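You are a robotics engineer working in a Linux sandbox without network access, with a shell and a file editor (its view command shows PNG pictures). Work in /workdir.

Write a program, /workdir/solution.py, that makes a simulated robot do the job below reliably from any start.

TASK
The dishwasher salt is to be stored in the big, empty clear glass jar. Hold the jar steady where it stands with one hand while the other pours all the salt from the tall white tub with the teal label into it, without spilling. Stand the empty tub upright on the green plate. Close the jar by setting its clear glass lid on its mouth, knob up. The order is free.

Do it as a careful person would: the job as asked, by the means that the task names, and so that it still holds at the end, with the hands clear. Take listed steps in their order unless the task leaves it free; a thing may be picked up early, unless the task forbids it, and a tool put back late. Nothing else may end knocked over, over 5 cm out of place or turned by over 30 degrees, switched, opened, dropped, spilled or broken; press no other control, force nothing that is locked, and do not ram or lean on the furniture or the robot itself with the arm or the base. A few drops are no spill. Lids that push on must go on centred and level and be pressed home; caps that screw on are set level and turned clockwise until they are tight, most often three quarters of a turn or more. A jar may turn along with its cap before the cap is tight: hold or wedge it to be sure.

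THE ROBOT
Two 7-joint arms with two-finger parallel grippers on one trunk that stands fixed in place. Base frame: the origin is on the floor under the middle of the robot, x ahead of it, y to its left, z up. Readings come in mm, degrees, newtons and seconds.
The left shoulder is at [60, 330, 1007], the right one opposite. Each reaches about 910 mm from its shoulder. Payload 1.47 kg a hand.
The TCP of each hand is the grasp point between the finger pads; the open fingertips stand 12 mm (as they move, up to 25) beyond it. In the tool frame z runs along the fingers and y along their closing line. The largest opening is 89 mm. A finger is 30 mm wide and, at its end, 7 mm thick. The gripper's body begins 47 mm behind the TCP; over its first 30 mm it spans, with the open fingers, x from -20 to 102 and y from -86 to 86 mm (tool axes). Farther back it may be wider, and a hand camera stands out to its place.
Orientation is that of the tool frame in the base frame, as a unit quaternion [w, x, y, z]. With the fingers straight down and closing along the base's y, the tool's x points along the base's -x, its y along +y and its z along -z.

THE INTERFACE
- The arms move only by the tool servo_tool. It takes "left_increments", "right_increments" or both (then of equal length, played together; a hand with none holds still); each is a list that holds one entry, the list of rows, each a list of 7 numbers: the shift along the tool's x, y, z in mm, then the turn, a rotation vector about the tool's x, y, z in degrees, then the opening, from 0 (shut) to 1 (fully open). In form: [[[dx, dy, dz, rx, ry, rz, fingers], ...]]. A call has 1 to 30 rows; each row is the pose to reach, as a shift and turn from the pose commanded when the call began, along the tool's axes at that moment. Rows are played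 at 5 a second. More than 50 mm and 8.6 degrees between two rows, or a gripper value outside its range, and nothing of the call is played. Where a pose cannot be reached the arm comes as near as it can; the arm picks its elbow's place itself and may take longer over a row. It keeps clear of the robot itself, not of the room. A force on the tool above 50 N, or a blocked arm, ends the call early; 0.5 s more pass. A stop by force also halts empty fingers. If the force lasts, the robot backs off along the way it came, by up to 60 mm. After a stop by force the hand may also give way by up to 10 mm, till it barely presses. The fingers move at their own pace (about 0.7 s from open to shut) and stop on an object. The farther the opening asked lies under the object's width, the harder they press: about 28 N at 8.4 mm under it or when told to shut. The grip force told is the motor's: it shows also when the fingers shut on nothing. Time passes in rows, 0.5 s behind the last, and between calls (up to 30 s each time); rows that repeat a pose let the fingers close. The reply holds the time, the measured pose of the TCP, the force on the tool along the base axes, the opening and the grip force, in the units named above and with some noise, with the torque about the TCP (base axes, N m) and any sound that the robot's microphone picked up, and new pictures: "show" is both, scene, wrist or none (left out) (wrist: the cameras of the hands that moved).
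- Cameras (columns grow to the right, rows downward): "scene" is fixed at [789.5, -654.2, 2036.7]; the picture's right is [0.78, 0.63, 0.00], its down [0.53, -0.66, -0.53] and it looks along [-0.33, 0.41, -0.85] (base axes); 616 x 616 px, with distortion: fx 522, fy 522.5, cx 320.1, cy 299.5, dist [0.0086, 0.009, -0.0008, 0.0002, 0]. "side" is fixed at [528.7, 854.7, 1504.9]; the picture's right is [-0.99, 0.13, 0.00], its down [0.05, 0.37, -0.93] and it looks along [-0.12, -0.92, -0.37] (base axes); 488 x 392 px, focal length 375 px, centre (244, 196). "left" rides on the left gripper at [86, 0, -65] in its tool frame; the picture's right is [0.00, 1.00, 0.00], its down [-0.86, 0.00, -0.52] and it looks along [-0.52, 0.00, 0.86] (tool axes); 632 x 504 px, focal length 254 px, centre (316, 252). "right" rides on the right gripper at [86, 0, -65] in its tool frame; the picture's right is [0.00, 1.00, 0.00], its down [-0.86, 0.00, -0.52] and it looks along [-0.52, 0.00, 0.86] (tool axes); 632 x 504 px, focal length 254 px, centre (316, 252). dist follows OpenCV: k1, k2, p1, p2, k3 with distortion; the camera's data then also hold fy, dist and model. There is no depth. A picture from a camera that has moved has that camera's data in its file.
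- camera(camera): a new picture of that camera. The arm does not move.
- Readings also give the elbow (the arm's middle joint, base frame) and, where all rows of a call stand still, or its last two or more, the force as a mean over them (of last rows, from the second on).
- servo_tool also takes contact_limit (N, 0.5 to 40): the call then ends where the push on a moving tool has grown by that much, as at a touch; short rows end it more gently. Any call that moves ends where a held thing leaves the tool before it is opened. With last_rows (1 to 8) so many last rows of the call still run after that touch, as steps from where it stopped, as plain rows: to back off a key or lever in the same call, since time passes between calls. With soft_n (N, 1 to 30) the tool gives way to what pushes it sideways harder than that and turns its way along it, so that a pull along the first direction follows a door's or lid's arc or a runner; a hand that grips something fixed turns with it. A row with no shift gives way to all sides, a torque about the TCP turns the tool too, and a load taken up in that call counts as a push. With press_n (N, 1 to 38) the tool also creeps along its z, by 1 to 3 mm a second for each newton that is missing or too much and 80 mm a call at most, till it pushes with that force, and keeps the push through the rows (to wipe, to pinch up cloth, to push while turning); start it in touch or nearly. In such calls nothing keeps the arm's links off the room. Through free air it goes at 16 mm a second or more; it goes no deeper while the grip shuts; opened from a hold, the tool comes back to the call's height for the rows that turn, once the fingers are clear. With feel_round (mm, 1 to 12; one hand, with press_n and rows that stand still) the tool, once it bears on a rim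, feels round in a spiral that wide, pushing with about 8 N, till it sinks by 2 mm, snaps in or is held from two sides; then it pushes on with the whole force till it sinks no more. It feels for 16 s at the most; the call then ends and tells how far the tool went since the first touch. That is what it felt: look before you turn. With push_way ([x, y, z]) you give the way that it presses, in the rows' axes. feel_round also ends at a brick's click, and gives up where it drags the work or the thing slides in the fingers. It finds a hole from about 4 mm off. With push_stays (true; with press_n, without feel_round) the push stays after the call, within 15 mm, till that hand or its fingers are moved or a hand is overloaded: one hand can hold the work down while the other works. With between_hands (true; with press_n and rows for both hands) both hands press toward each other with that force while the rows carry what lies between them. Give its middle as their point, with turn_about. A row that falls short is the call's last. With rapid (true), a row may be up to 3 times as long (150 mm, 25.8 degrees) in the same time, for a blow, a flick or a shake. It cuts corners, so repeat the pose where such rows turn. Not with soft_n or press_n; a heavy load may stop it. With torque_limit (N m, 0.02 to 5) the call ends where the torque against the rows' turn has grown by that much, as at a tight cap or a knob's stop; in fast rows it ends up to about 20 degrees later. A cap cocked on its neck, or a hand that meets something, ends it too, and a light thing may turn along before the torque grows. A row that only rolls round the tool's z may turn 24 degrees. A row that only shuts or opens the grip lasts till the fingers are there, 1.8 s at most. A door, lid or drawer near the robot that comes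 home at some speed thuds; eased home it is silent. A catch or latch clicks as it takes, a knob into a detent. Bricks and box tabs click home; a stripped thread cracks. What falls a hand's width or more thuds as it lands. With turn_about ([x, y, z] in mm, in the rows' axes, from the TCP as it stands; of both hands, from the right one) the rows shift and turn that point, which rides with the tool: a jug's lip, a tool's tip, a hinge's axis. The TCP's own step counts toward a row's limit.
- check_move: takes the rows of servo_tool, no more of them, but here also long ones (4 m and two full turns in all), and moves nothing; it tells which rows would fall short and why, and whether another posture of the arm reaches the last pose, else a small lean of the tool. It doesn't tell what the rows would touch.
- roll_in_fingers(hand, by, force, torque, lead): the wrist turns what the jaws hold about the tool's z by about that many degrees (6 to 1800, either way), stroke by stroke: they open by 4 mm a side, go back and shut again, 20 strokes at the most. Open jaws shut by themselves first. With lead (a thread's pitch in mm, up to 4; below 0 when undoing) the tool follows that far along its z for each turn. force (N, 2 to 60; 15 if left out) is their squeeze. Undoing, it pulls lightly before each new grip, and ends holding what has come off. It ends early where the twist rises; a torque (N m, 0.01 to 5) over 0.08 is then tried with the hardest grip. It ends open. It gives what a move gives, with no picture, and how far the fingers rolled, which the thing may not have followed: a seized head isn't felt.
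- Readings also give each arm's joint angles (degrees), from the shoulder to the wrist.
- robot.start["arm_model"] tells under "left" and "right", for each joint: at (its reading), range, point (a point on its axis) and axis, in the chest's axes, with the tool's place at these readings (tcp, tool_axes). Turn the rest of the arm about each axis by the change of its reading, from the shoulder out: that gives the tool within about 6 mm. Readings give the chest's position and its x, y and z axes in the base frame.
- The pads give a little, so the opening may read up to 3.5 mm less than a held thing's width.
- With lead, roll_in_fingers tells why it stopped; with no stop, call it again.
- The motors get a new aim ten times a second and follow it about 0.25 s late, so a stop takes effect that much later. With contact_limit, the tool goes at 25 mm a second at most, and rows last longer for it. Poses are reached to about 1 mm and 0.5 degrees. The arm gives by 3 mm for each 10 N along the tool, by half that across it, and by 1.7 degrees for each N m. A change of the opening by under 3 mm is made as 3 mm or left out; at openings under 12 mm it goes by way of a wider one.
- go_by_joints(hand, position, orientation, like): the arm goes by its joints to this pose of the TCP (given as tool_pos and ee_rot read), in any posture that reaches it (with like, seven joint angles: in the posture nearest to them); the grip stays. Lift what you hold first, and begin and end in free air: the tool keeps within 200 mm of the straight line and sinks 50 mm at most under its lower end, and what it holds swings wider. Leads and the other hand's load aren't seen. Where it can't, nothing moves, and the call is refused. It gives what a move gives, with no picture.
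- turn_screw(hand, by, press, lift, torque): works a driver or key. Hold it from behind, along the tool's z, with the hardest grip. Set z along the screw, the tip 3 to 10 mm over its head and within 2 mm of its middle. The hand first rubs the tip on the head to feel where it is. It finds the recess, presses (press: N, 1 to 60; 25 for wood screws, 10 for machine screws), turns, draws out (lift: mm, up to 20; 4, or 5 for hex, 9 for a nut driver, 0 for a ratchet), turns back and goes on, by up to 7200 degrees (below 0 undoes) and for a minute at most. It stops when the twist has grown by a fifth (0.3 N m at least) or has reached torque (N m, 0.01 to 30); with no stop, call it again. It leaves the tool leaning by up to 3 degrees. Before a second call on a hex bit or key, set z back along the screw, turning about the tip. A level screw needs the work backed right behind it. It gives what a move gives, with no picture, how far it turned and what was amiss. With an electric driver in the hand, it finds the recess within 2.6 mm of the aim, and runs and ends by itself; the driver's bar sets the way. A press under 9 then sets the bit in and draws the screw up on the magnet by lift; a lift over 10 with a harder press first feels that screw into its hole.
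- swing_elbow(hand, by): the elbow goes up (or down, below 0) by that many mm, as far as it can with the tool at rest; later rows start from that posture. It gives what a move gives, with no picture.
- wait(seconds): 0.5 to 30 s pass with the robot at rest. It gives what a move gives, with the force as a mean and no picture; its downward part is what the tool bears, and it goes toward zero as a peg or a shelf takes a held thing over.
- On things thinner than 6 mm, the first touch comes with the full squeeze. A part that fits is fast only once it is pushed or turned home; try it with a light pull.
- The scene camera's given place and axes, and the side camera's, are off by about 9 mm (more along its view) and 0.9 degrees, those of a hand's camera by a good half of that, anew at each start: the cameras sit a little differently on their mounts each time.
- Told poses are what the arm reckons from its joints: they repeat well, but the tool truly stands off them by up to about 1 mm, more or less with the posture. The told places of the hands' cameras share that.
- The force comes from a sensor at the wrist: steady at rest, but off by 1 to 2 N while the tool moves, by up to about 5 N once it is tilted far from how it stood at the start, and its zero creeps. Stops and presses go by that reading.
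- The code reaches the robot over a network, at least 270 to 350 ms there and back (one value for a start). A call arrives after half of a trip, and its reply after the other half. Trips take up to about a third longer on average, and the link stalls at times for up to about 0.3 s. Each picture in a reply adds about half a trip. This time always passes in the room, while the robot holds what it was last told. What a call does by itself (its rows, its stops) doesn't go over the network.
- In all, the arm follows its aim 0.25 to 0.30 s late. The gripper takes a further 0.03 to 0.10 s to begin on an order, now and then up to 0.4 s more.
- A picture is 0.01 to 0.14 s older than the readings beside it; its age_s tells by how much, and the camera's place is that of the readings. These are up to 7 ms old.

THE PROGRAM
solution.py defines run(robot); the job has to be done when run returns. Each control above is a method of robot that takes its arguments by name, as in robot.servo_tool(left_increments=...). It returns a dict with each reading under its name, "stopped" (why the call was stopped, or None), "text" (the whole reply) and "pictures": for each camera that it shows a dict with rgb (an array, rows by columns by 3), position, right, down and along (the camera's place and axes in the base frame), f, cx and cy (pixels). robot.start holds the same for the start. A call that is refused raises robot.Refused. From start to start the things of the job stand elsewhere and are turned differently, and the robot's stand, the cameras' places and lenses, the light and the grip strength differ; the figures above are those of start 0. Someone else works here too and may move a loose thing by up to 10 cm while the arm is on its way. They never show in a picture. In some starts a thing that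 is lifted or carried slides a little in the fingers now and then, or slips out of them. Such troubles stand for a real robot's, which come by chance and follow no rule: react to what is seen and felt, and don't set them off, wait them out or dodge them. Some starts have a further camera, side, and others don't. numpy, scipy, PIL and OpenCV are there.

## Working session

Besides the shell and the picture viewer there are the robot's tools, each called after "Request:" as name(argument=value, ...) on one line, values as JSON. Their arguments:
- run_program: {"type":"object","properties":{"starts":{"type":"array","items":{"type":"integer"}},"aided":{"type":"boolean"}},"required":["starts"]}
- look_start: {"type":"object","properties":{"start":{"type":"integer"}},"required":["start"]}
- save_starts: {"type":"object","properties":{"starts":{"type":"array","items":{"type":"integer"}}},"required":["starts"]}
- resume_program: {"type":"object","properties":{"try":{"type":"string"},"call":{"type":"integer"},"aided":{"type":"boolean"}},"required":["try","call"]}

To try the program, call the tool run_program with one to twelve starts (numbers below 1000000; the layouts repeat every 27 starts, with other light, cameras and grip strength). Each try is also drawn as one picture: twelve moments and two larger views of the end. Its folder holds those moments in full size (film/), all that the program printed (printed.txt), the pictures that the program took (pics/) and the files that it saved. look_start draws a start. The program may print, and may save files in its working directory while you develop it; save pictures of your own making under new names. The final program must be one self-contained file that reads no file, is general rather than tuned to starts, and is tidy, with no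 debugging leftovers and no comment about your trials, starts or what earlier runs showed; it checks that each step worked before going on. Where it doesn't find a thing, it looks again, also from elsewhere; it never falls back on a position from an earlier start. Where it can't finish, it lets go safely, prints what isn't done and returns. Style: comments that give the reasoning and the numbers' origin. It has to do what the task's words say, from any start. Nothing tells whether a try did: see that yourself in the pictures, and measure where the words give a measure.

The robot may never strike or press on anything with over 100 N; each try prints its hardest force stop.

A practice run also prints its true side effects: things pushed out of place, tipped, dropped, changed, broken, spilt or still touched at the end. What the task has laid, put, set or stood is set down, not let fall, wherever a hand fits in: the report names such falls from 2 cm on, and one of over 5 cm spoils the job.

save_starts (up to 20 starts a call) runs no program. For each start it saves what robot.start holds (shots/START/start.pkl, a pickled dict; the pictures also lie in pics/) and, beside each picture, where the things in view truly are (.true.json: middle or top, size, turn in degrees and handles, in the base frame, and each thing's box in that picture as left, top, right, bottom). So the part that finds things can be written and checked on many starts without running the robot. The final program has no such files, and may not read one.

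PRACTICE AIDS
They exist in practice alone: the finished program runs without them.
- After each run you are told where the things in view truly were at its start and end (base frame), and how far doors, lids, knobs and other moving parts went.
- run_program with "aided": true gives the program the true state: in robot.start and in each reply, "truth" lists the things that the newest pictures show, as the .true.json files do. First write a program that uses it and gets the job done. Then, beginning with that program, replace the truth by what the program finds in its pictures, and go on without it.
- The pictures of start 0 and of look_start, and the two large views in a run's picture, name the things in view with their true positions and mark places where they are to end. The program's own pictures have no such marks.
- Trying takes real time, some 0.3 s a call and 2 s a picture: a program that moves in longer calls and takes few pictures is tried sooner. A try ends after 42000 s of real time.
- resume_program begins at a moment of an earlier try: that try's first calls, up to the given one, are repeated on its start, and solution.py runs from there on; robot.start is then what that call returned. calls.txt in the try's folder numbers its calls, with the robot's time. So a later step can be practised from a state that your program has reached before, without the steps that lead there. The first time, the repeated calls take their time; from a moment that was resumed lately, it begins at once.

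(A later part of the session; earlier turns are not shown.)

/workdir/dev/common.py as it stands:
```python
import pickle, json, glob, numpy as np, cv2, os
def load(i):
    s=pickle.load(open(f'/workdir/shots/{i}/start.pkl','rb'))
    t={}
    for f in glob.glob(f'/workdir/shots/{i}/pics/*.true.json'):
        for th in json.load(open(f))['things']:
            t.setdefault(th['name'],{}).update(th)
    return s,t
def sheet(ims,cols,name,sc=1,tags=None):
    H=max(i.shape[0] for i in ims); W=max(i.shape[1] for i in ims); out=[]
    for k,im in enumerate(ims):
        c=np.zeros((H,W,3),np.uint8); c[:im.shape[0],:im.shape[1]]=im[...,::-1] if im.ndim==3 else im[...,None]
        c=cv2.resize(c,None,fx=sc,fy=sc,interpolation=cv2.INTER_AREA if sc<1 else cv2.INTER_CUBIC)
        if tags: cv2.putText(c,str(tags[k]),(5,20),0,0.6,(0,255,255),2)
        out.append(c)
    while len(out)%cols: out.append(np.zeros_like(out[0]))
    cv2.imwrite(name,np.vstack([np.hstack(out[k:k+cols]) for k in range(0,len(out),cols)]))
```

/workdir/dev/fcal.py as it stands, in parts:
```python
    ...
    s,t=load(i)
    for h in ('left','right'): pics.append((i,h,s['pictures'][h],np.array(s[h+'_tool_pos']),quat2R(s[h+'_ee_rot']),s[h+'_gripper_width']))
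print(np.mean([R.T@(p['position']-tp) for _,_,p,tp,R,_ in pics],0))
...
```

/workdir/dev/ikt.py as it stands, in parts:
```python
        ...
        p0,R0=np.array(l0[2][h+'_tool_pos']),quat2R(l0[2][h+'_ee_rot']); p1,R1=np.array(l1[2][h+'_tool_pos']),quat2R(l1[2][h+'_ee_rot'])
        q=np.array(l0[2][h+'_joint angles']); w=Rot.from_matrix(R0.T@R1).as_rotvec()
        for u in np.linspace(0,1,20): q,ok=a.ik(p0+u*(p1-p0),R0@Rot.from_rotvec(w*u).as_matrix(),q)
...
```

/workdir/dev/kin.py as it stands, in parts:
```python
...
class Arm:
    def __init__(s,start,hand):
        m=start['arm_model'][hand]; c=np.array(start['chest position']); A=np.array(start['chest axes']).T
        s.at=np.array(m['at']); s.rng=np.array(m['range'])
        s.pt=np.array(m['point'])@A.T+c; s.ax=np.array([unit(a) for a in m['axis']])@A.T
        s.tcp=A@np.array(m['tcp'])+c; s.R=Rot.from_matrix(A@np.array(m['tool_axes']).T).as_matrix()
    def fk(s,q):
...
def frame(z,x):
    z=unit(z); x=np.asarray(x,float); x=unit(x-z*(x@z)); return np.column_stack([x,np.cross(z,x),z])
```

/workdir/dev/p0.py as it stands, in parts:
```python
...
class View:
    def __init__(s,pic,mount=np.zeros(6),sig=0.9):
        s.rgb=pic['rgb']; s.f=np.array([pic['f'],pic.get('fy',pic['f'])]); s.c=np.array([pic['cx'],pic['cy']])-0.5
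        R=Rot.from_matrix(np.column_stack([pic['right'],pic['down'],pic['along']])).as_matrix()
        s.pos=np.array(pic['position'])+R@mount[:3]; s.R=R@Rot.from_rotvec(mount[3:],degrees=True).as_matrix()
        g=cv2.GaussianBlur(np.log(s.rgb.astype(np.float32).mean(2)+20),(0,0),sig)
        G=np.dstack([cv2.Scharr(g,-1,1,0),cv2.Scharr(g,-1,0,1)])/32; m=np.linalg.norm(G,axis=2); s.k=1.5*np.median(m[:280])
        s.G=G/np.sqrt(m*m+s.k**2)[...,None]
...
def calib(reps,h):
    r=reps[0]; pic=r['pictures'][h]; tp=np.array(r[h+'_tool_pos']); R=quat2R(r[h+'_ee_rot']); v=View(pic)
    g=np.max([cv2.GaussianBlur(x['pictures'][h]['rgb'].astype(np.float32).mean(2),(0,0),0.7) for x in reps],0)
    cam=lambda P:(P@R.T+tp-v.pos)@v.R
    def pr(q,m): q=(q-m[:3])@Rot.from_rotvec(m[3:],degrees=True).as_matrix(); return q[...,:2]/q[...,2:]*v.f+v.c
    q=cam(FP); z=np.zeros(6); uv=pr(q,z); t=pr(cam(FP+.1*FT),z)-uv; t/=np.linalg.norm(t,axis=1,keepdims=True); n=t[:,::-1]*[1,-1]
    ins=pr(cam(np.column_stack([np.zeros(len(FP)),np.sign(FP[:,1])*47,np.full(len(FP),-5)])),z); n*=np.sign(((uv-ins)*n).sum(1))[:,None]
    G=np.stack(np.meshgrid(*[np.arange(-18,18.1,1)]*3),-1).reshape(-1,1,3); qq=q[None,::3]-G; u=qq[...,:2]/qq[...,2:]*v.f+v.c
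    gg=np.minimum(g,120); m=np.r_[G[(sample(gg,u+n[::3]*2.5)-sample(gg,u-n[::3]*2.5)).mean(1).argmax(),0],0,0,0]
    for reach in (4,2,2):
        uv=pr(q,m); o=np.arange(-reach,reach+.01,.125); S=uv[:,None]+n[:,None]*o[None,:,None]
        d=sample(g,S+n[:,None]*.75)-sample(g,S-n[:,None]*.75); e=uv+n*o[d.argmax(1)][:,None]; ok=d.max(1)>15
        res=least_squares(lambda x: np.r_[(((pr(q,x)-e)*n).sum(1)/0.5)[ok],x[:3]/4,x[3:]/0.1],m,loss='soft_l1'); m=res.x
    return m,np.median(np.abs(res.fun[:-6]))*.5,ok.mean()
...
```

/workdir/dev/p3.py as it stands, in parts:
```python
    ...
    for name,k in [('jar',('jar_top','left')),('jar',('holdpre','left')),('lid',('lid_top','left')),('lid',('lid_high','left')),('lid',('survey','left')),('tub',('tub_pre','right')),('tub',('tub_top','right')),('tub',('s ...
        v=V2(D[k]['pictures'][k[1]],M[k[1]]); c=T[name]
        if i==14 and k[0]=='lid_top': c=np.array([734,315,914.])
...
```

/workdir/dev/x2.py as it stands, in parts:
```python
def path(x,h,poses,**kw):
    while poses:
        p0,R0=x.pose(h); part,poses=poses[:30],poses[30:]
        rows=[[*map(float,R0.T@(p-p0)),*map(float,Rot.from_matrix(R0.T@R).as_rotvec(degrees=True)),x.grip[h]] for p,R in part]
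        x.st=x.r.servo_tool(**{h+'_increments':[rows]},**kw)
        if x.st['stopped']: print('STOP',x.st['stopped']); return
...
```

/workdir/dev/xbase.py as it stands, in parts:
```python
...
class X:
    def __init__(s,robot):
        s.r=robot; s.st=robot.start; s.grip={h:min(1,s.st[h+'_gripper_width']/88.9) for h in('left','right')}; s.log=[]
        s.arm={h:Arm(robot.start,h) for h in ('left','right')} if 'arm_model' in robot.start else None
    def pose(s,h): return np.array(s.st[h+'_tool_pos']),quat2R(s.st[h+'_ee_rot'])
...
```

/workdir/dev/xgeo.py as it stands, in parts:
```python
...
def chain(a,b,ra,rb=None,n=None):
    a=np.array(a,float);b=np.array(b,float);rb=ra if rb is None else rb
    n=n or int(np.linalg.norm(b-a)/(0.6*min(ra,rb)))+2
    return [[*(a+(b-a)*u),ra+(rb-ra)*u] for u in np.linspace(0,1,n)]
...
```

View /workdir/v/a.png

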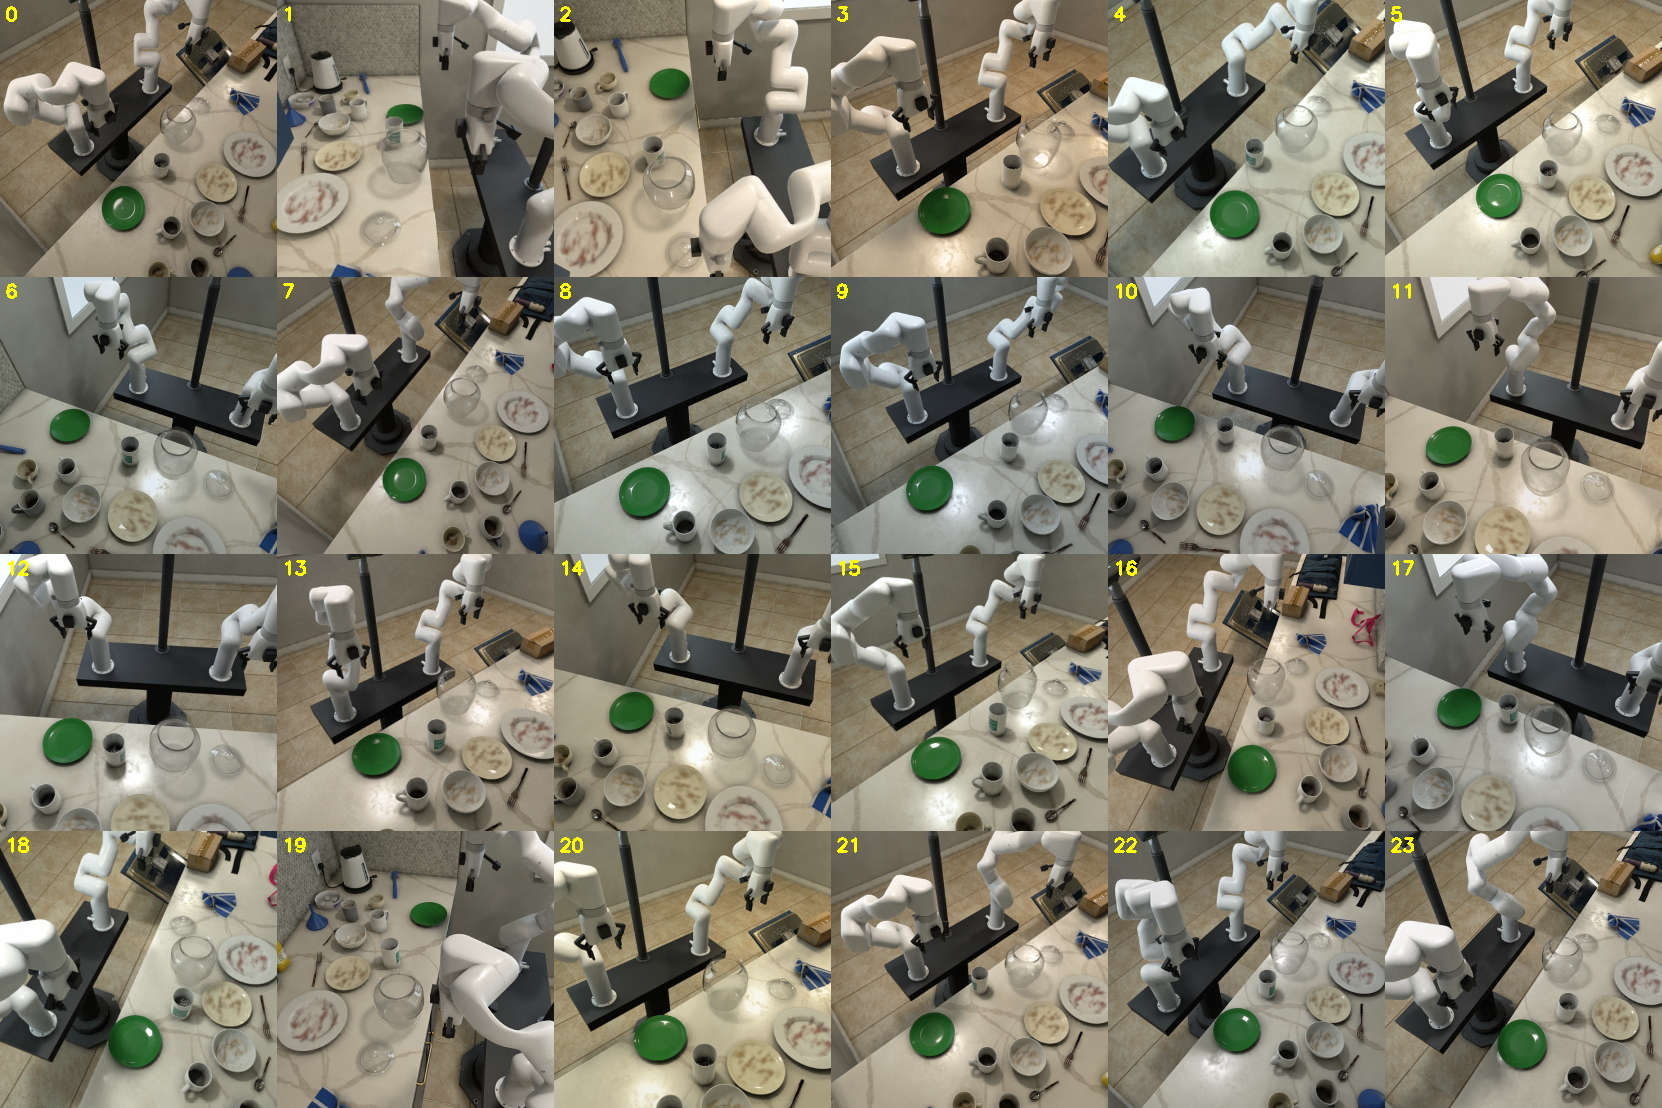

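```bash
cd /workdir; cat > src/a_base.py <<'E'
"""Pour the salt into the glass jar, stand the tub on the green plate and close the jar.

The left hand pinches the jar's lip while the right hand pours; then the right hand puts the
tub away and the left hand sets the lid on. All four things are round, so each is found by
matching its rings to the edges in the wrist cameras' pictures, first from high above and then
again on the way down, because someone may move it meanwhile.

Lengths are in mm and angles in degrees. A pose is a 4 x 4 matrix in the base frame. A thing's
frame has its origin in the middle of its foot, z along its axis and x away from the hand.
"""
import itertools

import cv2
import numpy as np
from scipy.optimize import least_squares
from scipy.spatial.transform import Rotation

X, Y, Z = np.eye(3)


class Trouble(Exception):
    """A step did not work."""


# ------------------------------------------------------------------------------------ geometry

def unit(v):
    return v / np.linalg.norm(v, axis=-1, keepdims=True)


def spin(axis, angle):
    """Rotation matrix about a unit axis."""
    x, y, z = axis
    k = np.array([[0, -z, y], [z, 0, -x], [-y, x, 0]])
    return np.eye(3) + np.sin(np.radians(angle)) * k + (1 - np.cos(np.radians(angle))) * k @ k


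def pose(place=(0, 0, 0), axes=np.eye(3)):
    m = np.eye(4)
    m[:3, :3], m[:3, 3] = axes, place
    return m


def shift(x=0.0, y=0.0, z=0.0):
    return pose((x, y, z))


def turn(axis, angle):
    return pose(axes=spin(axis, angle))


def upright(foot, heading):
    """Frame of a thing that stands at foot and is taken along that compass heading."""
    return pose(foot, spin(Z, heading))


def pitched(pitch):
    """Tool axes that point along x and down by pitch, with the camera on top."""
    return spin(Y, pitch) @ np.column_stack([Z, -Y, X])


def place_of(m):
    return m[:3, 3]


def rotation_vector(axes):
    return Rotation.from_matrix(axes).as_rotvec(degrees=True)


def apart(a, b):
    """Distance and angle between two poses."""
    return (np.linalg.norm(place_of(a) - place_of(b)),
            np.linalg.norm(rotation_vector(a[:3, :3].T @ b[:3, :3])))


def line(a, b, step=40.0, sweep=7.0):
    """Poses from a (left out) to b, within the 50 mm and 8.6 degrees that a row may take."""
    distance, angle = apart(a, b)
    count = int(max(1, np.ceil(distance / step), np.ceil(angle / sweep)))
    twist = rotation_vector(a[:3, :3].T @ b[:3, :3])
    return [pose(place_of(a) + (place_of(b) - place_of(a)) * part,
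                 a[:3, :3] @ Rotation.from_rotvec(twist * part, degrees=True).as_matrix())
            for part in np.arange(1, count + 1) / count]


def through(poses, **steps):
    """Straight lines from each of the poses to the next."""
    return [p for a, b in zip(poses, poses[1:]) for p in line(a, b, **steps)]


# ---------------------------------------------------------------------------- the things' sizes

COUNTER = 914.0       # height of the counter top, a standard 36 inches
TUB_HEIGHT, TUB_RADIUS = 130.0, 39.0
JAR_HEIGHT = 220.0
PLATE_WELL = 6.0      # the plate's flat middle lies this far over the counter
LID_SEAT = 210.0      # the skirt of the seated lid hangs 10 mm down into the neck
# The jar's outline as (radius, height): belly, neck and flared lip, measured from the side.
JAR_OUTLINE = np.array([(68, 0), (92, 90), (93, 120), (90, 150), (80, 168), (61, 185), (60, 208),
                        (66, 217), (66, 220)], float)


class Shape:
    """The rings that a round thing shows, measured in close pictures of it.

    Each ring is (radius, height, step, edge). step weighs brightness that rises outward (below
    0: falls), edge weighs a contrast of either sign, for rings whose look depends on what lies
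    behind them. A match runs from about 0.2 for clutter to 0.7; sure lies between the two.
    """

    def __init__(self, name, rings, sure, green=False):
        self.name, self.rings, self.sure, self.green = name, np.array(rings, float), sure, green


JAR = Shape("jar", [(57, 205, -1, .5), (62, 208, .7, .5), (57, 195, 0, .5), (65, 218, 0, .5)], .3)
LID = Shape("lid", [(68, 12, 1, .5), (52.5, 10, -.7, .3), (56.5, 10, .5, .3),
                    (20, 58, .3, 0), (17, 58, -.3, 0)], .35)
TUB = Shape("tub", [(37, 130, 1, .5), (41, 130, -.6, .3)], .4)
PLATE = Shape("green plate", [(99, 17, -1, 0)], .35, green=True)
# Between the fingers the tub is so near that its 2 mm wall shows as two separate edges.
TUB_NEAR = Shape("tub", [(38, 130, .5, 1), (40, 130, 0, 1)], .35)


# -------------------------------------------------------------------------------------- vision

def sample(image, pixels):
    """Interpolated values at (column, row) positions of any shape; 0 outside the image."""
    flat = pixels.reshape(-1, 2).astype(np.float32)
    block = np.pad(flat, ((0, -len(flat) % 1024), (0, 0))).reshape(-1, 1024, 2)
    values = cv2.remap(image, block, None, cv2.INTER_LINEAR).reshape(-1, *image.shape[2:])
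    return values[:len(flat)].reshape(pixels.shape[:-1] + image.shape[2:])


def told_camera(picture):
    axes = np.column_stack([picture["right"], picture["down"], picture["along"]])
    return pose(picture["position"], Rotation.from_matrix(axes).as_matrix())


def small_move(six):
    return pose(six[:3], Rotation.from_rotvec(six[3:], degrees=True).as_matrix())


class View:
    """A wrist camera's picture, with the camera's pose corrected for how it sits on its mount."""

    def __init__(self, picture, correction):
        self.rgb = picture["rgb"].astype(np.float32)
        self.grey = self.rgb.mean(2)
        self.camera = told_camera(picture) @ correction
        self.focal = picture["f"]
        self.centre = np.array([picture["cx"], picture["cy"]]) - 0.5
        self.fields = {}

    def project(self, points):
        local = (points - place_of(self.camera)) @ self.camera[:3, :3]
        return local[..., :2] / np.maximum(local[..., 2:], 1) * self.focal + self.centre

    def edges(self, green):
        """Per pixel the gradient, cut to length 1 at most, and whether the pixel counts.

        The cut lets faint glass weigh as much as hard shadows. The black fingers are left out.
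        """
        if green not in self.fields:
            if green:
                excess = self.rgb[..., 1] - self.rgb[..., ::2].max(2)
                image = np.clip(excess / (self.rgb[..., 1] + 20) / 0.25, 0.2, 1)
            else:
                image = np.log(self.grey + 20)
            image = cv2.GaussianBlur(image, (0, 0), 2.0 if green else 0.9)
            gradient = np.dstack([cv2.Scharr(image, -1, 1, 0), cv2.Scharr(image, -1, 0, 1)]) / 32
            length = np.linalg.norm(gradient, axis=2, keepdims=True)
            grain = 0.1 if green else 1.5 * np.median(length[:len(length) // 2])
            counts = np.ones_like(length)
            if not green:
                black = cv2.blur(self.grey, (3, 3)) < 0.3 * np.percentile(self.grey, 75)
                counts[cv2.dilate(black.astype(np.uint8), np.ones((7, 7), np.uint8)) > 0] = 0
            self.fields[green] = np.dstack([gradient / np.hypot(length, grain) * counts, counts])
        return self.fields[green]

    def match(self, shape, frames, points=90):
        """How well the shape's rings lie on edges, for each of the frames (n x 4 x 4)."""
        angle = np.tile(np.linspace(0, 2 * np.pi, points, endpoint=False), len(shape.rings))
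        radius, height, step, edge = np.repeat(shape.rings, points, axis=0).T
        cos, sin = np.cos(angle), np.sin(angle)
        spots = np.float32([radius * cos, radius * sin, height, np.ones_like(cos)])
        tangents = np.float32([-sin, cos])
        weight = np.abs(step) + edge
        local = (np.linalg.inv(self.camera) @ frames)[:, :3].astype(np.float32)
        scores = []
        for part in np.array_split(local, len(local) // 2000 + 1):
            spot, tangent = part @ spots, part[..., :2] @ tangents
            flat = spot[:, :2] / np.maximum(spot[:, 2:], 1)
            way = unit((tangent[:, :2] - flat * tangent[:, 2:]).transpose(0, 2, 1) + 1e-9)
            seen = sample(self.edges(shape.green), flat.transpose(0, 2, 1) * self.focal + self.centre)
            across = seen[..., 1] * way[..., 0] - seen[..., 0] * way[..., 1]
            along = seen[..., 0] * way[..., 0] + seen[..., 1] * way[..., 1]
            # Up to a quarter of the rings may be hidden at no cost.
            scores.append((across @ step + (across ** 2 - along ** 2) @ edge)
                          / np.maximum(seen[..., 2] @ weight, 0.75 * weight.sum()))
        return np.concatenate(scores)


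def grid(*axes):
    return np.stack(np.meshgrid(*axes, indexing="ij"), -1).reshape(-1, len(axes))


def best_fit(score, reach, step):
    """Maximise score(parameters, points) within +-reach: a grid, then its peaks refined."""
    step = np.array(step, float)
    coarse = grid(*[np.arange(-(r // s), r // s + 1) * s for r, s in zip(reach, step)])
    scores = score(coarse, 24)
    around = grid(*[np.arange(-2, 3)] * len(step)) * step
    fits = []
    for _ in range(8):
        best = coarse[scores.argmax()]
        scores[(np.abs(coarse - best) < 3.5 * step).all(1)] = -1
        for scale in (0.5, 0.2, 0.08):
            near = best + around * scale
            fine = score(near, 90)
            best = near[fine.argmax()]
        fits.append((best, fine.max()))
    return max(fits, key=lambda fit: fit[1])


def locate(views, shape, near, reach=(130, 130), step=2.0):
    """Foot of the thing that stands within reach of near, at its height; None if not seen."""
    def score(offsets, points):
        frames = np.tile(pose(near), (len(offsets), 1, 1))
        frames[:, :2, 3] += offsets
        return np.mean([view.match(shape, frames, points) for view in views], axis=0)

    offset, match = best_fit(score, reach, (step, step))
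    return near + np.append(offset, 0) if match >= shape.sure else None


def locate_held(view, shape, expected):
    """Frame of a thing between the fingers; None if not seen.

    The flat pads let it slide along its x and z and swing about its y. The swing is taken
    about the first ring's middle, where it is least mixed up with the slide.
    """
    pivot = shift(z=shape.rings[0, 1])

    def frames(moves):
        local = np.tile(np.eye(4), (len(moves), 1, 1))
        local[:, :3, 3] = moves[:, :3]
        local[:, :3, :3] = Rotation.from_rotvec(moves[:, 3:] * Y, degrees=True).as_matrix()
        return expected @ pivot @ local @ np.linalg.inv(pivot)

    move, match = best_fit(lambda moves, points: view.match(shape, frames(moves), points),
                           (24, 1.5, 24, 15), (1.5, 1.5, 1.5, 3))
    return frames(move[None])[0] if match >= shape.sure else None


# The outline of the fully open +y finger as the wrist camera sees it: straight edges in tool
# axes, fitted to pictures of the gripper (half of the 89 mm opening, 30 mm wide, tip at 12 mm).
FINGER_EDGES = np.array([((-11, 44.45, 12.17), (11, 44.45, 12.17)),
                         ((-14.9, 44.45, 8), (-14.9, 44.45, -20)),
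                         ((15, 47, 11.55), (15, 50.5, 11.55)),
                         ((15, 51.6, 10), (15, 51.6, -2)),
                         ((15, 52.6, -9), (15, 52.6, -23))])


def mount_correction(pictures, tool):
    """How the wrist camera really sits, from where its own open fingers show in the pictures.

    The told place is some 5 mm off, as much as the play between the fingers and the tub.
    tool is the tool's pose in the first picture. The brightest value of each pixel is used, so
    that the black fingers stand out even where one picture has something dark behind them.
    """
    view = View(pictures[0], np.eye(4))
    grey = np.max([cv2.GaussianBlur(p["rgb"].mean(2).astype(np.float32), (0, 0), 0.7)
                   for p in pictures], axis=0)
    spots, ways, insides = [], [], []
    for mirror, (a, b) in itertools.product(([1, 1, 1], [1, -1, 1]), FINGER_EDGES):
        for spot in np.linspace(a, b, max(5, int(np.linalg.norm(b - a) / 1.5))):
            spots.append(spot * mirror)
            ways.append(unit(b - a) * mirror)
            insides.append(np.multiply((0, 47, -5), mirror))
    spots = np.array(spots)

    def pixels(points, six):
        m = np.linalg.inv(view.camera @ small_move(six)) @ tool
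        local = points @ m[:3, :3].T + place_of(m)
        return local[..., :2] / local[..., 2:] * view.focal + view.centre

    six = np.zeros(6)
    told = pixels(spots, six)
    outward = unit(pixels(spots + 0.1 * np.array(ways), six) - told)[:, ::-1] * [1, -1]
    outward *= np.sign(((told - pixels(np.array(insides), six)) * outward).sum(1))[:, None]

    # First the shift alone, on a grid; moving the camera is moving the fingers the other way.
    shifts = grid(*[np.arange(-18, 19.0)] * 3)
    tried = pixels(spots[::3] - (shifts @ view.camera[:3, :3].T @ tool[:3, :3])[:, None], six)
    capped = np.minimum(grey, 120)
    contrast = sample(capped, tried + 2.5 * outward[::3]) - sample(capped, tried - 2.5 * outward[::3])
    six[:3] = shifts[contrast.mean(1).argmax()]

    # Then all six, to the steepest rise across each edge, with a weak pull to the told pose.
    for reach in (4, 2, 2):
        offsets = np.arange(-reach, reach + 0.01, 0.125)
        scan = pixels(spots, six)[:, None] + outward[:, None] * offsets[:, None]
        rise = sample(grey, scan + 0.75 * outward[:, None]) - sample(grey, scan - 0.75 * outward[:, None])
        found, clear = scan[np.arange(len(scan)), rise.argmax(1)], rise.max(1) > 15
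        six = least_squares(
            lambda s: np.r_[((pixels(spots, s) - found) * outward).sum(1)[clear] / 0.5, s[:3] / 4, s[3:] / 0.1],
            six, loss="soft_l1").x
    return small_move(six)
E
cat > src/b_arm.py <<'E'


# ---------------------------------------------------------------------------------------- arms

class Chain:
    """An arm's joints, to tell beforehand whether the servo can follow a path."""

    def __init__(self, start, hand):
        model, chest = start["arm_model"][hand], np.array(start["chest position"])
        axes = np.array(start["chest axes"])
        self.at, self.limits = np.array(model["at"]), np.array(model["range"])
        self.points = np.array(model["point"]) @ axes + chest
        self.axes = unit(np.array(model["axis"]) @ axes)
        self.tool = pose(np.array(model["tcp"]) @ axes + chest,
                         Rotation.from_matrix((np.array(model["tool_axes"]) @ axes).T).as_matrix())
        self.shoulder = self.points[1]

    def forward(self, joints):
        """The tool's pose, and a point and the direction of each joint's axis."""
        m, points, axes = np.eye(4), [], []
        for point, axis, angle in zip(self.points, self.axes, joints - self.at):
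            points.append(m[:3, :3] @ point + place_of(m))
            axes.append(m[:3, :3] @ axis)
            turned = spin(axis, angle)
            m = m @ pose(point - turned @ point, turned)
        return m @ self.tool, np.array(points), np.array(axes)

    def solve(self, goal, joints, swivel=None):
        """Joint angles for the goal by least steps from joints, as the servo finds them, or None.

        With swivel the elbow is also turned that far about the line from shoulder to wrist,
        from straight up toward the arm's own side. A radian weighs as much as 300 mm.
        """
        joints = np.array(joints, float)
        for _ in range(20 if swivel is None else 80):
            tool, points, axes = self.forward(joints)
            error = np.r_[place_of(goal) - place_of(tool),
                          300 * np.radians(rotation_vector(goal[:3, :3] @ tool[:3, :3].T))]
            jacobian = np.vstack([np.cross(axes, place_of(tool) - points).T, 300 * axes.T])
            if swivel is not None:
                elbow, wrist = points[3] - points[0], points[4] - points[0]
                out = np.sign(self.shoulder[1]) * unit(np.cross(Z, wrist))
                up = unit(Z - unit(wrist) * unit(wrist)[2])
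                now = np.arctan2(elbow @ out, elbow @ up)
                way = out * np.cos(now) - up * np.sin(now)
                moves = [np.cross(axes, points[k] - points) @ way * (np.arange(7) < k) for k in (3, 4)]
                error = np.append(error, (np.radians(swivel) - now) * np.hypot(elbow @ out, elbow @ up))
                jacobian = np.vstack([jacobian, moves[0] - moves[1] * (elbow @ wrist) / (wrist @ wrist)])
            if np.linalg.norm(error) < 0.5:
                return joints
            damped = jacobian @ jacobian.T + 400 * np.eye(len(error))
            change = np.degrees(jacobian.T @ np.linalg.solve(damped, error))
            joints = np.clip(joints + change * min(1, 20 / np.abs(change).max()),
                             self.limits[:, 0] + 2, self.limits[:, 1] - 2)
        return None

    def follow(self, joints, poses):
        """Joint angles after straight lines through the poses, or None if the arm falls short."""
        for goal in through([self.forward(joints)[0], *poses]):
            joints = self.solve(goal, joints)
            if joints is None:
                break
        return joints


def gripper_balls(width):
    """The hand as balls (x, y, z, radius) in tool axes: fingers, links, body, camera, wrist."""
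    tip, side = 12 + 13 * (1 - (width / 89) ** 2), width / 2
    rods = [((0, -30, -67), (0, 30, -67), 21), ((0, -22, -100), (0, 22, -100), 33),
            ((0, -15, -130), (0, 15, -130), 38), ((-45, 0, -95), (-45, 0, -115), 19),
            ((92, 0, -76), (92, 0, -77), 22), ((0, 0, -160), (0, 0, -250), 44)]
    for s in (1, -1):
        rods += [((x, s * (side + 4), tip - 4), (x, s * (side + 5), tip - 35), 5) for x in (-11, 0, 11)]
        for x in (-8, 8):
            knuckle = (x, s * (side + 32), tip - 72)
            rods += [((x, s * (side + 10), tip - 44), knuckle, 10), (knuckle, (x, s * 45, -88), 10)]
    return np.array([(*spot, r) for a, b, r in rods
                     for spot in np.linspace(a, b, int(np.linalg.norm(np.subtract(b, a)) / r) + 2)])


def jar_clearance(poses, width, jar):
    """Least gap between the hand, opened to width, and the jar along the poses."""
    balls, poses = gripper_balls(width), np.array(through(poses, step=15))
    spots = balls[:, :3] @ poses[:, :3, :3].transpose(0, 2, 1) + poses[:, None, :3, 3] - jar
    radius, height = np.hypot(spots[..., 0], spots[..., 1]), spots[..., 2]
    wall = np.vstack([np.linspace(a, b, 12) for a, b in zip(JAR_OUTLINE, JAR_OUTLINE[1:])])
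    gap = np.hypot(np.maximum(radius[..., None] - wall[:, 0], 0), height[..., None] - wall[:, 1]).min(-1)
    return (gap - balls[:, 3]).min()


class Hand:
    """One arm with its gripper and camera. readings is shared by both hands and kept fresh."""

    def __init__(self, robot, readings, name):
        self.robot, self.readings, self.name = robot, readings, name
        self.chain = Chain(robot.start, name)
        self.opening = 1.0
        self.correction = np.eye(4)
        self.mount = np.linalg.inv(self.pose) @ told_camera(robot.start["pictures"][name])

    def reading(self, key):
        return np.array(self.readings[f"{self.name}_{key}"], float)

    @property
    def pose(self):
        return pose(self.reading("tool_pos"),
                    Rotation.from_quat(np.roll(self.reading("ee_rot"), -1)).as_matrix())

    @property
    def width(self):
        return float(self.reading("gripper_width"))

    def bearing(self, point):
        """Compass heading from the shoulder to the point, the easiest one for the wrist."""
        way = point - self.chain.shoulder
        return np.degrees(np.arctan2(way[1], way[0]))

    def can_follow(self, poses):
        return self.chain.follow(self.reading("joint angles"), poses) is not None

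    def look(self):
        return View(self.robot.camera(camera=self.name)["pictures"][self.name], self.correction)

    def play(self, poses, **options):
        """Servo through the poses, one a row; returns why it was stopped, or None."""
        for first in range(0, len(poses), 30):
            steps = np.linalg.inv(self.pose) @ np.array(poses[first:first + 30])
            rows = [[*map(float, place_of(s)), *map(float, rotation_vector(s[:3, :3])), self.opening]
                    for s in steps]
            self.readings.update(self.robot.servo_tool(**{f"{self.name}_increments": [rows]}, **options))
            if self.readings["stopped"]:
                return self.readings["stopped"]
        return None

    def move(self, *poses, **steps):
        """Go through free air in straight lines, and make sure that the hand got there."""
        stopped = self.play(through([self.pose, *poses], **steps))
        if not stopped and max(apart(self.pose, poses[-1])) > 3:
            stopped = self.play(line(self.pose, poses[-1], **steps))
        if stopped or max(apart(self.pose, poses[-1])) > 5:
            raise Trouble(f"the {self.name} hand did not get where it should: {stopped or 'out of reach'}")

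    def feel(self, goal, step):
        """Go slowly toward the goal; True if something was met on the way.

        The force reading wanders by up to 2 N in motion, so the limit is 3 N and a touch counts
        only when a second try gets no further.
        """
        touch = None
        for _ in range(5):
            if not self.play(line(self.pose, goal, step), contact_limit=3):
                return False
            if touch is not None and apart(self.pose, touch)[0] < 1.5:
                break
            touch = self.pose
        return True

    def fingers(self, width, **options):
        """Open or shut to this width where the hand stands."""
        self.opening = min(1.0, width / 89)
        self.play([self.pose] * 4, **options)

    def go_by_joints(self, goal, seed, swivel):
        """Go to a pose high in the air, in the posture near seed that has this elbow swivel."""
        joints = self.chain.solve(goal, seed, swivel)
        self.readings.update(self.robot.go_by_joints(
            hand=self.name, position=place_of(goal).tolist(),
            orientation=np.roll(Rotation.from_matrix(goal[:3, :3]).as_quat(), 1).tolist(),
            like=[float(angle) for angle in (seed if joints is None else joints)]))
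E
cat src/a_base.py src/b_arm.py > dev/sol.py
cat > dev/t1.py <<'E'
import sys; sys.path.insert(0,'/workdir/dev')
from sol import *
from common import pickle,load
import time
np.set_printoptions(precision=2,suppress=True,linewidth=200)
DS=pickle.load(open('/workdir/dev/ds.pkl','rb'))
class Rb: pass
E=[]
for i,st,T,D,M in DS:
    rb=Rb(); rb.start=st; o=[]
    for h in ('left','right'):
        H=Hand(rb,dict(st),h); t0=time.time(); c=mount_correction([st['pictures'][h],D['survey',h]['pictures'][h]],H.pose); t1=time.time()-t0
        if i<2: print(place_of(c),rotation_vector(c[:3,:3]),M[h],t1,H.chain.shoulder,apart(H.chain.forward(H.reading('joint angles'))[0],H.pose))
        for k in (['survey'] if h=='right' else ['holdpre','jar_top']):
            v=View(D[k,h]['pictures'][h],c); p=locate([v],PLATE,np.array([650,-250,914.]),(300,500),5)
            o.append(None if p is None else (p-T['plate'])[:2].round(1)); o.append(v.match(PLATE,pose(T['plate'] if p is None else p)[None]).round(2))
    print(i,*o)
E
python dev/t1.py
```

```text
[-0.35 -0.6   4.08] [-0.16 -0.16  0.1 ] [-0.26 -0.66  4.1  -0.19 -0.2   0.11] 0.26656293869018555 [  60.1  329.8 1007.2] (np.float64(0.28144668047562904), np.float64(0.054846058769459353))
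[-0.93  3.52 -6.44] [ 0.03 -0.22  0.14] [-0.88  3.5  -6.47  0.01 -0.25  0.13] 0.15879607200622559 [  60.1 -330.2 1007.2] (np.float64(0.3012271636816705), np.float64(0.0813190799646619))
0 [  7.1 -19. ] [0.6] [ 1.5 -4.6] [0.52] [1.5 0.6] [0.75]
[ 3.2  -0.88 -6.49] [ 0.12  0.4  -0.57] [ 2.85 -1.07 -6.95  0.08  0.59 -0.56] 0.1522679328918457 [  59.9  330.1 1006.9] (np.float64(0.3062906400719935), np.float64(0.054876381014544125))
[-3.4   3.34  2.52] [-0.05 -0.8  -0.46] [-3.63  3.32  2.55 -0.06 -0.7  -0.48] 0.14921021461486816 [  59.9 -329.9 1006.9] (np.float64(0.06807272002928715), np.float64(0.0701265169044084))
1 [ 2. -7.] [0.58] [ 1.4 -6.6] [0.52] [-0.5  4.9] [0.83]
2 [3.5 3.7] [0.82] None [0.25] [-0.1 -3.6] [0.81]
3 [ 1. -1.] [0.53] [0.4 5. ] [0.41] [-1.1  1.5] [0.82]
4 [-1.5  2.4] [0.82] [-0.1  4.9] [0.76] [ 2.  -0.1] [0.83]
5 [-2.2  2.9] [0.4] [-0.9  4. ] [0.47] [0.6 3.4] [0.82]
8 [  4.6 -21.4] [0.72] [  3.4 -10. ] [0.47] [ 2.5 -0.4] [0.81]
9 [ 1.  -7.5] [0.79] [ 1.1 -2.5] [0.4] [ 0.6 -0.4] [0.82]
10 [  3.6 -26. ] [0.6] [  4.  -11.6] [0.43] [-1.6 -0.4] [0.74]
11 [1.1 1.9] [0.83] [1.5 0.9] [0.8] [-1.4  4.5] [0.83]
12 [ 1.5 -1. ] [0.6] [2.1 1.1] [0.49] [3.9 1.5] [0.82]
13 [-2.4 -2.6] [0.42] [0.5 1. ] [0.38] [-0.1 -3. ] [0.83]
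14 [ 2.1 -4.9] [0.56] None [0.18] [ 1.5 -1.6] [0.83]
15 [  1.5 -27.9] [0.75] [  3.5 -10.4] [0.6] [ 5.6 -4.6] [0.8]
16 [-0.4  4.5] [0.6] [0.5 3.5] [0.6] [-2.5  2.4] [0.83]
17 [1.1 1.9] [0.68] [1.1 1. ] [0.78] [1.5 2.5] [0.82]
18 None [0.06] [  2.  -10.4] [0.5] [ 0.  -7.5] [0.81]
19 [  3.  -29.5] [0.51] None [0.] [3.4 5. ] [0.83]
20 [ 4.4 -4.5] [0.53] [ 0.6 -2.9] [0.49] [ 2.5 -0.6] [0.83]
21 [-1.4  5.6] [0.82] [-0.4  6.4] [0.54] [0.4 6.4] [0.75]
22 [ 2.6 -6.9] [0.54] [ 3.  -2.5] [0.48] [ 2.  -0.5] [0.82]
23 None [0.3] [0.5 6.4] [0.37] [ 6.  -0.9] [0.82]
24 [-0.5 -5.9] [0.57] [2.  1.6] [0.4] [-0.9  3. ] [0.8]
26 [-2.5 -0.6] [0.58] [1.6 1.5] [0.49] [-1.9  3.9] [0.82]
```

```bash
cd /workdir; cat > dev/hook.py <<'E'


# ---- development only
import pickle, sys
_run = run
class _Spy:
    def __init__(s, robot): s.r=robot; s.start=robot.start; s.Refused=robot.Refused; s.log=[('start',None,robot.start)]; s.last=dict(robot.start); s.n=0
    def __getattr__(s, name):
        f=getattr(s.r,name)
        def call(**kw):
            r=f(**kw); s.n+=1; s.last.update(r)
            fr=sys._getframe(1); names=[]
            while fr and len(names)<6 and fr.f_code.co_name!='run': names.append(fr.f_code.co_name); fr=fr.f_back
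            tag='<'.join(names)
            if name=='camera': s.log.append((tag,kw['camera'],dict(s.last),s.n)); print(s.n,'camera',kw['camera'],len(s.log)-1,tag)
            else:
                h=kw.get('hand') or ('left' if 'left_increments' in kw else 'right')
                print(s.n,name,h,r['time_s'],r[h+'_tool_pos'],'F',r[h+'_ft_force'],'w',r[h+'_gripper_width'],r[h+'_grasp_force'],'q',[round(a) for a in r[h+'_joint angles']],tag,r['stopped'] or '')
                extra=[l for l in r['text'].split('\n') if l.split(':')[0] not in r and l.strip()]
                if extra: print('     TEXT',extra)
            return r
        return call
def _trace(name):
    f=globals()[name]
    def g(*a,**k):
        r=f(*a,**k)
        if name=='best_fit': print('     fit',np.round(r[0],1),round(float(r[1]),2))
        elif name=='locate': print('     locate',a[1].name,None if r is None else np.round(r,1))
        return r
    globals()[name]=g
_trace('best_fit'); _trace('locate')
def run(robot):
    real=sys.stdout; sys.stdout=open('out.txt','w',buffering=1); spy=_Spy(robot)
    try: _run(spy)
    finally:
        sys.stdout=real; pickle.dump(spy.log,open('log.pkl','wb'))
        print(''.join(l for l in open('out.txt') if not l[:1].isdigit() and not l.startswith('  '))[:600])
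E
cat > dev/x4.py <<'E'


def run(robot):
    rd=dict(robot.start)
    for name,s,seed,sw in (('left',1,[0,0,0,90,0,60,0],30),('right',-1,[-60,50,70,120,-60,40,90],60)):
        h=Hand(robot,rd,name)
        P=[pose((x,s*y,z),pitched(62)) for x,y,z in ((525,290,1295),(500,200,1200),(525,110,1285))]
        h.go_by_joints(P[0],seed,sw); h.look()
        for p in P[1:]: h.move(p); h.look()
        h.move(P[0])
E
cat src/a_base.py src/b_arm.py dev/x4.py dev/hook.py > solution.py
```

```text
(no output)
```

Request:
run_program(starts=[0,1,8,10,15,18,19,20,21,26], aided=true)

```text
start 0: the program ran to its end; ended at 25 s after 14 calls; force stops 0; side effects: none; picture: runs/008_start0/film.png
truly, at the start (base frame, mm): glass jar middle [489.0, 4.0, 1024.0], turned -68.0 degrees; softener salt tub middle [558.0, -220.0, 979.0], turned -69.0 degrees; side plate middle [540.0, -476.0, 924.0], turned -166.0 degrees; glass jar lid middle [480.0, 269.0, 948.0], turned 4.0 degrees
truly, at the end (base frame, mm): glass jar middle [489.0, 4.0, 1024.0], turned -68.0 degrees; softener salt tub middle [558.0, -220.0, 979.0], turned -69.0 degrees; side plate middle [540.0, -476.0, 924.0], turned -166.0 degrees; glass jar lid middle [480.0, 269.0, 948.0], turned 4.0 degrees; dish cloth middle [652.0, 482.0, 927.0], its own corners [[572.0, 519.0, 915.0], [585.0, 460.0, 916.0], [719.0, 380.0, 915.0], [728.0, 589.0, 915.0]], 53% lying open; mug middle [755.0, -430.0, 961.0], turned -120.0 degrees

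start 1: the program ran to its end; ended at 25 s after 14 calls; force stops 0; side effects: none; picture: runs/008_start1/film.png
truly, at the start (base frame, mm): glass jar middle [517.0, 73.0, 1024.0], turned 90.0 degrees; softener salt tub middle [564.0, -127.0, 979.0], turned 178.0 degrees; side plate middle [514.0, -368.0, 924.0], turned -9.0 degrees; glass jar lid middle [600.0, 328.0, 948.0], turned 160.0 degrees
truly, at the end (base frame, mm): glass jar middle [517.0, 73.0, 1024.0], turned 90.0 degrees; softener salt tub middle [564.0, -127.0, 979.0], turned 178.0 degrees; side plate middle [514.0, -368.0, 924.0], turned -9.0 degrees; glass jar lid middle [600.0, 328.0, 948.0], turned 160.0 degrees; mug middle [755.0, -380.0, 961.0], turned -120.0 degrees

start 8: the program ran to its end; ended at 23 s after 14 calls; force stops 0; side effects: none; picture: runs/008_start8/film.png
truly, at the start (base frame, mm): glass jar middle [676.0, 84.0, 1024.0], turned 169.0 degrees; softener salt tub middle [664.0, -109.0, 979.0], turned 136.0 degrees; side plate middle [656.0, -434.0, 924.0], turned -1.0 degrees; glass jar lid middle [601.0, 299.0, 948.0], turned -171.0 degrees
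truly, at the end (base frame, mm): glass jar middle [676.0, 84.0, 1024.0], turned 169.0 degrees; softener salt tub middle [664.0, -109.0, 979.0], turned 136.0 degrees; side plate middle [656.0, -434.0, 924.0], turned -1.0 degrees; glass jar lid middle [601.0, 299.0, 948.0], turned -171.0 degrees

start 10: the program ran to its end; ended at 23 s after 14 calls; force stops 0; side effects: none; picture: runs/008_start10/film.png
truly, at the start (base frame, mm): glass jar middle [510.0, 71.0, 1024.0], turned -86.0 degrees; softener salt tub middle [491.0, -203.0, 979.0], turned -77.0 degrees; side plate middle [517.0, -474.0, 924.0], turned -65.0 degrees; glass jar lid middle [566.0, 272.0, 948.0], turned 173.0 degrees
truly, at the end (base frame, mm): glass jar middle [510.0, 71.0, 1024.0], turned -86.0 degrees; softener salt tub middle [491.0, -203.0, 979.0], turned -77.0 degrees; side plate middle [517.0, -474.0, 924.0], turned -65.0 degrees; glass jar lid middle [566.0, 272.0, 948.0], turned 173.0 degrees; mug middle [755.0, -430.0, 961.0], turned -120.0 degrees; dish cloth middle [652.0, 482.0, 927.0], its own corners [[572.0, 519.0, 915.0], [585.0, 460.0, 916.0], [719.0, 380.0, 915.0], [728.0, 589.0, 915.0]], 53% lying open

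start 15: the program ran to its end; ended at 24 s after 14 calls; force stops 0; side effects: none; picture: runs/008_start15/film.png
truly, at the start (base frame, mm): glass jar middle [634.0, 9.0, 1024.0], turned -14.0 degrees; softener salt tub middle [696.0, -199.0, 979.0], turned -4.0 degrees; side plate middle [630.0, -490.0, 924.0], turned 22.0 degrees; glass jar lid middle [727.0, 234.0, 948.0], turned -66.0 degrees
truly, at the end (base frame, mm): glass jar middle [634.0, 9.0, 1024.0], turned -14.0 degrees; softener salt tub middle [696.0, -199.0, 979.0], turned -4.0 degrees; side plate middle [630.0, -490.0, 924.0], turned 22.0 degrees; glass jar lid middle [727.0, 234.0, 948.0], turned -66.0 degrees

start 18: the program ran to its end; ended at 23 s after 14 calls; force stops 0; side effects: none; picture: runs/008_start18/film.png
truly, at the start (base frame, mm): glass jar middle [630.0, 50.0, 1024.0], turned -70.0 degrees; softener salt tub middle [642.0, -132.0, 979.0], turned 2.0 degrees; side plate middle [514.0, -310.0, 924.0], turned 90.0 degrees; glass jar lid middle [529.0, 305.0, 948.0], turned 120.0 degrees
truly, at the end (base frame, mm): glass jar middle [630.0, 50.0, 1024.0], turned -70.0 degrees; softener salt tub middle [642.0, -132.0, 979.0], turned 2.0 degrees; side plate middle [514.0, -310.0, 924.0], turned 90.0 degrees; glass jar lid middle [529.0, 305.0, 948.0], turned 120.0 degrees; mug middle [755.0, -380.0, 961.0], turned -120.0 degrees

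start 19: the program ran to its end; ended at 23 s after 14 calls; force stops 0; side effects: none; picture: runs/008_start19/film.png
truly, at the start (base frame, mm): glass jar middle [526.0, 172.0, 1024.0], turned 91.0 degrees; softener salt tub middle [635.0, -90.0, 979.0], turned -83.0 degrees; side plate middle [527.0, -459.0, 924.0], turned 142.0 degrees; glass jar lid middle [573.0, 362.0, 948.0], turned -105.0 degrees
truly, at the end (base frame, mm): glass jar middle [526.0, 172.0, 1024.0], turned 91.0 degrees; softener salt tub middle [635.0, -90.0, 979.0], turned -83.0 degrees; side plate middle [527.0, -459.0, 924.0], turned 142.0 degrees; glass jar lid middle [573.0, 362.0, 948.0], turned -105.0 degrees; mug middle [755.0, -330.0, 961.0], turned -120.0 degrees

start 20: the program ran to its end; ended at 23 s after 14 calls; force stops 0; side effects: none; picture: runs/008_start20/film.png
truly, at the start (base frame, mm): glass jar middle [565.0, 35.0, 1024.0], turned -82.0 degrees; softener salt tub middle [765.0, -246.0, 979.0], turned 179.0 degrees; side plate middle [555.0, -284.0, 924.0], turned -78.0 degrees; glass jar lid middle [687.0, 281.0, 948.0], turned -179.0 degrees; dish cloth middle [702.0, 482.0, 927.0], its own corners [[622.0, 519.0, 915.0], [635.0, 460.0, 916.0], [769.0, 380.0, 915.0], [778.0, 589.0, 915.0]], 53% lying open
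truly, at the end (base frame, mm): glass jar middle [565.0, 35.0, 1024.0], turned -82.0 degrees; softener salt tub middle [765.0, -246.0, 979.0], turned 179.0 degrees; side plate middle [555.0, -284.0, 924.0], turned -78.0 degrees; glass jar lid middle [687.0, 281.0, 948.0], turned -179.0 degrees

start 21: the program ran to its end; ended at 24 s after 14 calls; force stops 0; side effects: none; picture: runs/008_start21/film.png
truly, at the start (base frame, mm): glass jar middle [561.0, 10.0, 1024.0], turned 23.0 degrees; softener salt tub middle [467.0, -192.0, 979.0], turned -16.0 degrees; side plate middle [515.0, -512.0, 924.0], turned -151.0 degrees; glass jar lid middle [565.0, 248.0, 948.0], turned 145.0 degrees; dish cloth middle [652.0, 482.0, 927.0], its own corners [[572.0, 519.0, 915.0], [585.0, 460.0, 916.0], [719.0, 380.0, 915.0], [728.0, 589.0, 915.0]], 53% lying open
truly, at the end (base frame, mm): glass jar middle [561.0, 10.0, 1024.0], turned 23.0 degrees; softener salt tub middle [467.0, -192.0, 979.0], turned -16.0 degrees; side plate middle [515.0, -512.0, 924.0], turned -151.0 degrees; glass jar lid middle [565.0, 248.0, 948.0], turned 145.0 degrees; mug middle [755.0, -430.0, 961.0], turned -120.0 degrees; dish cloth middle [652.0, 482.0, 927.0], its own corners [[572.0, 519.0, 915.0], [585.0, 460.0, 916.0], [719.0, 380.0, 915.0], [728.0, 589.0, 915.0]], 53% lying open

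start 26: the program ran to its end; ended at 22 s after 14 calls; force stops 0; side effects: none; picture: runs/008_start26/film.png
truly, at the start (base frame, mm): glass jar middle [598.0, 111.0, 1024.0], turned -158.0 degrees; softener salt tub middle [672.0, -97.0, 979.0], turned 160.0 degrees; side plate middle [629.0, -320.0, 924.0], turned -44.0 degrees; glass jar lid middle [602.0, 358.0, 948.0], turned -168.0 degrees
truly, at the end (base frame, mm): glass jar middle [598.0, 111.0, 1024.0], turned -158.0 degrees; softener salt tub middle [672.0, -97.0, 979.0], turned 160.0 degrees; side plate middle [629.0, -320.0, 924.0], turned -44.0 degrees; glass jar lid middle [602.0, 358.0, 948.0], turned -168.0 degrees
```

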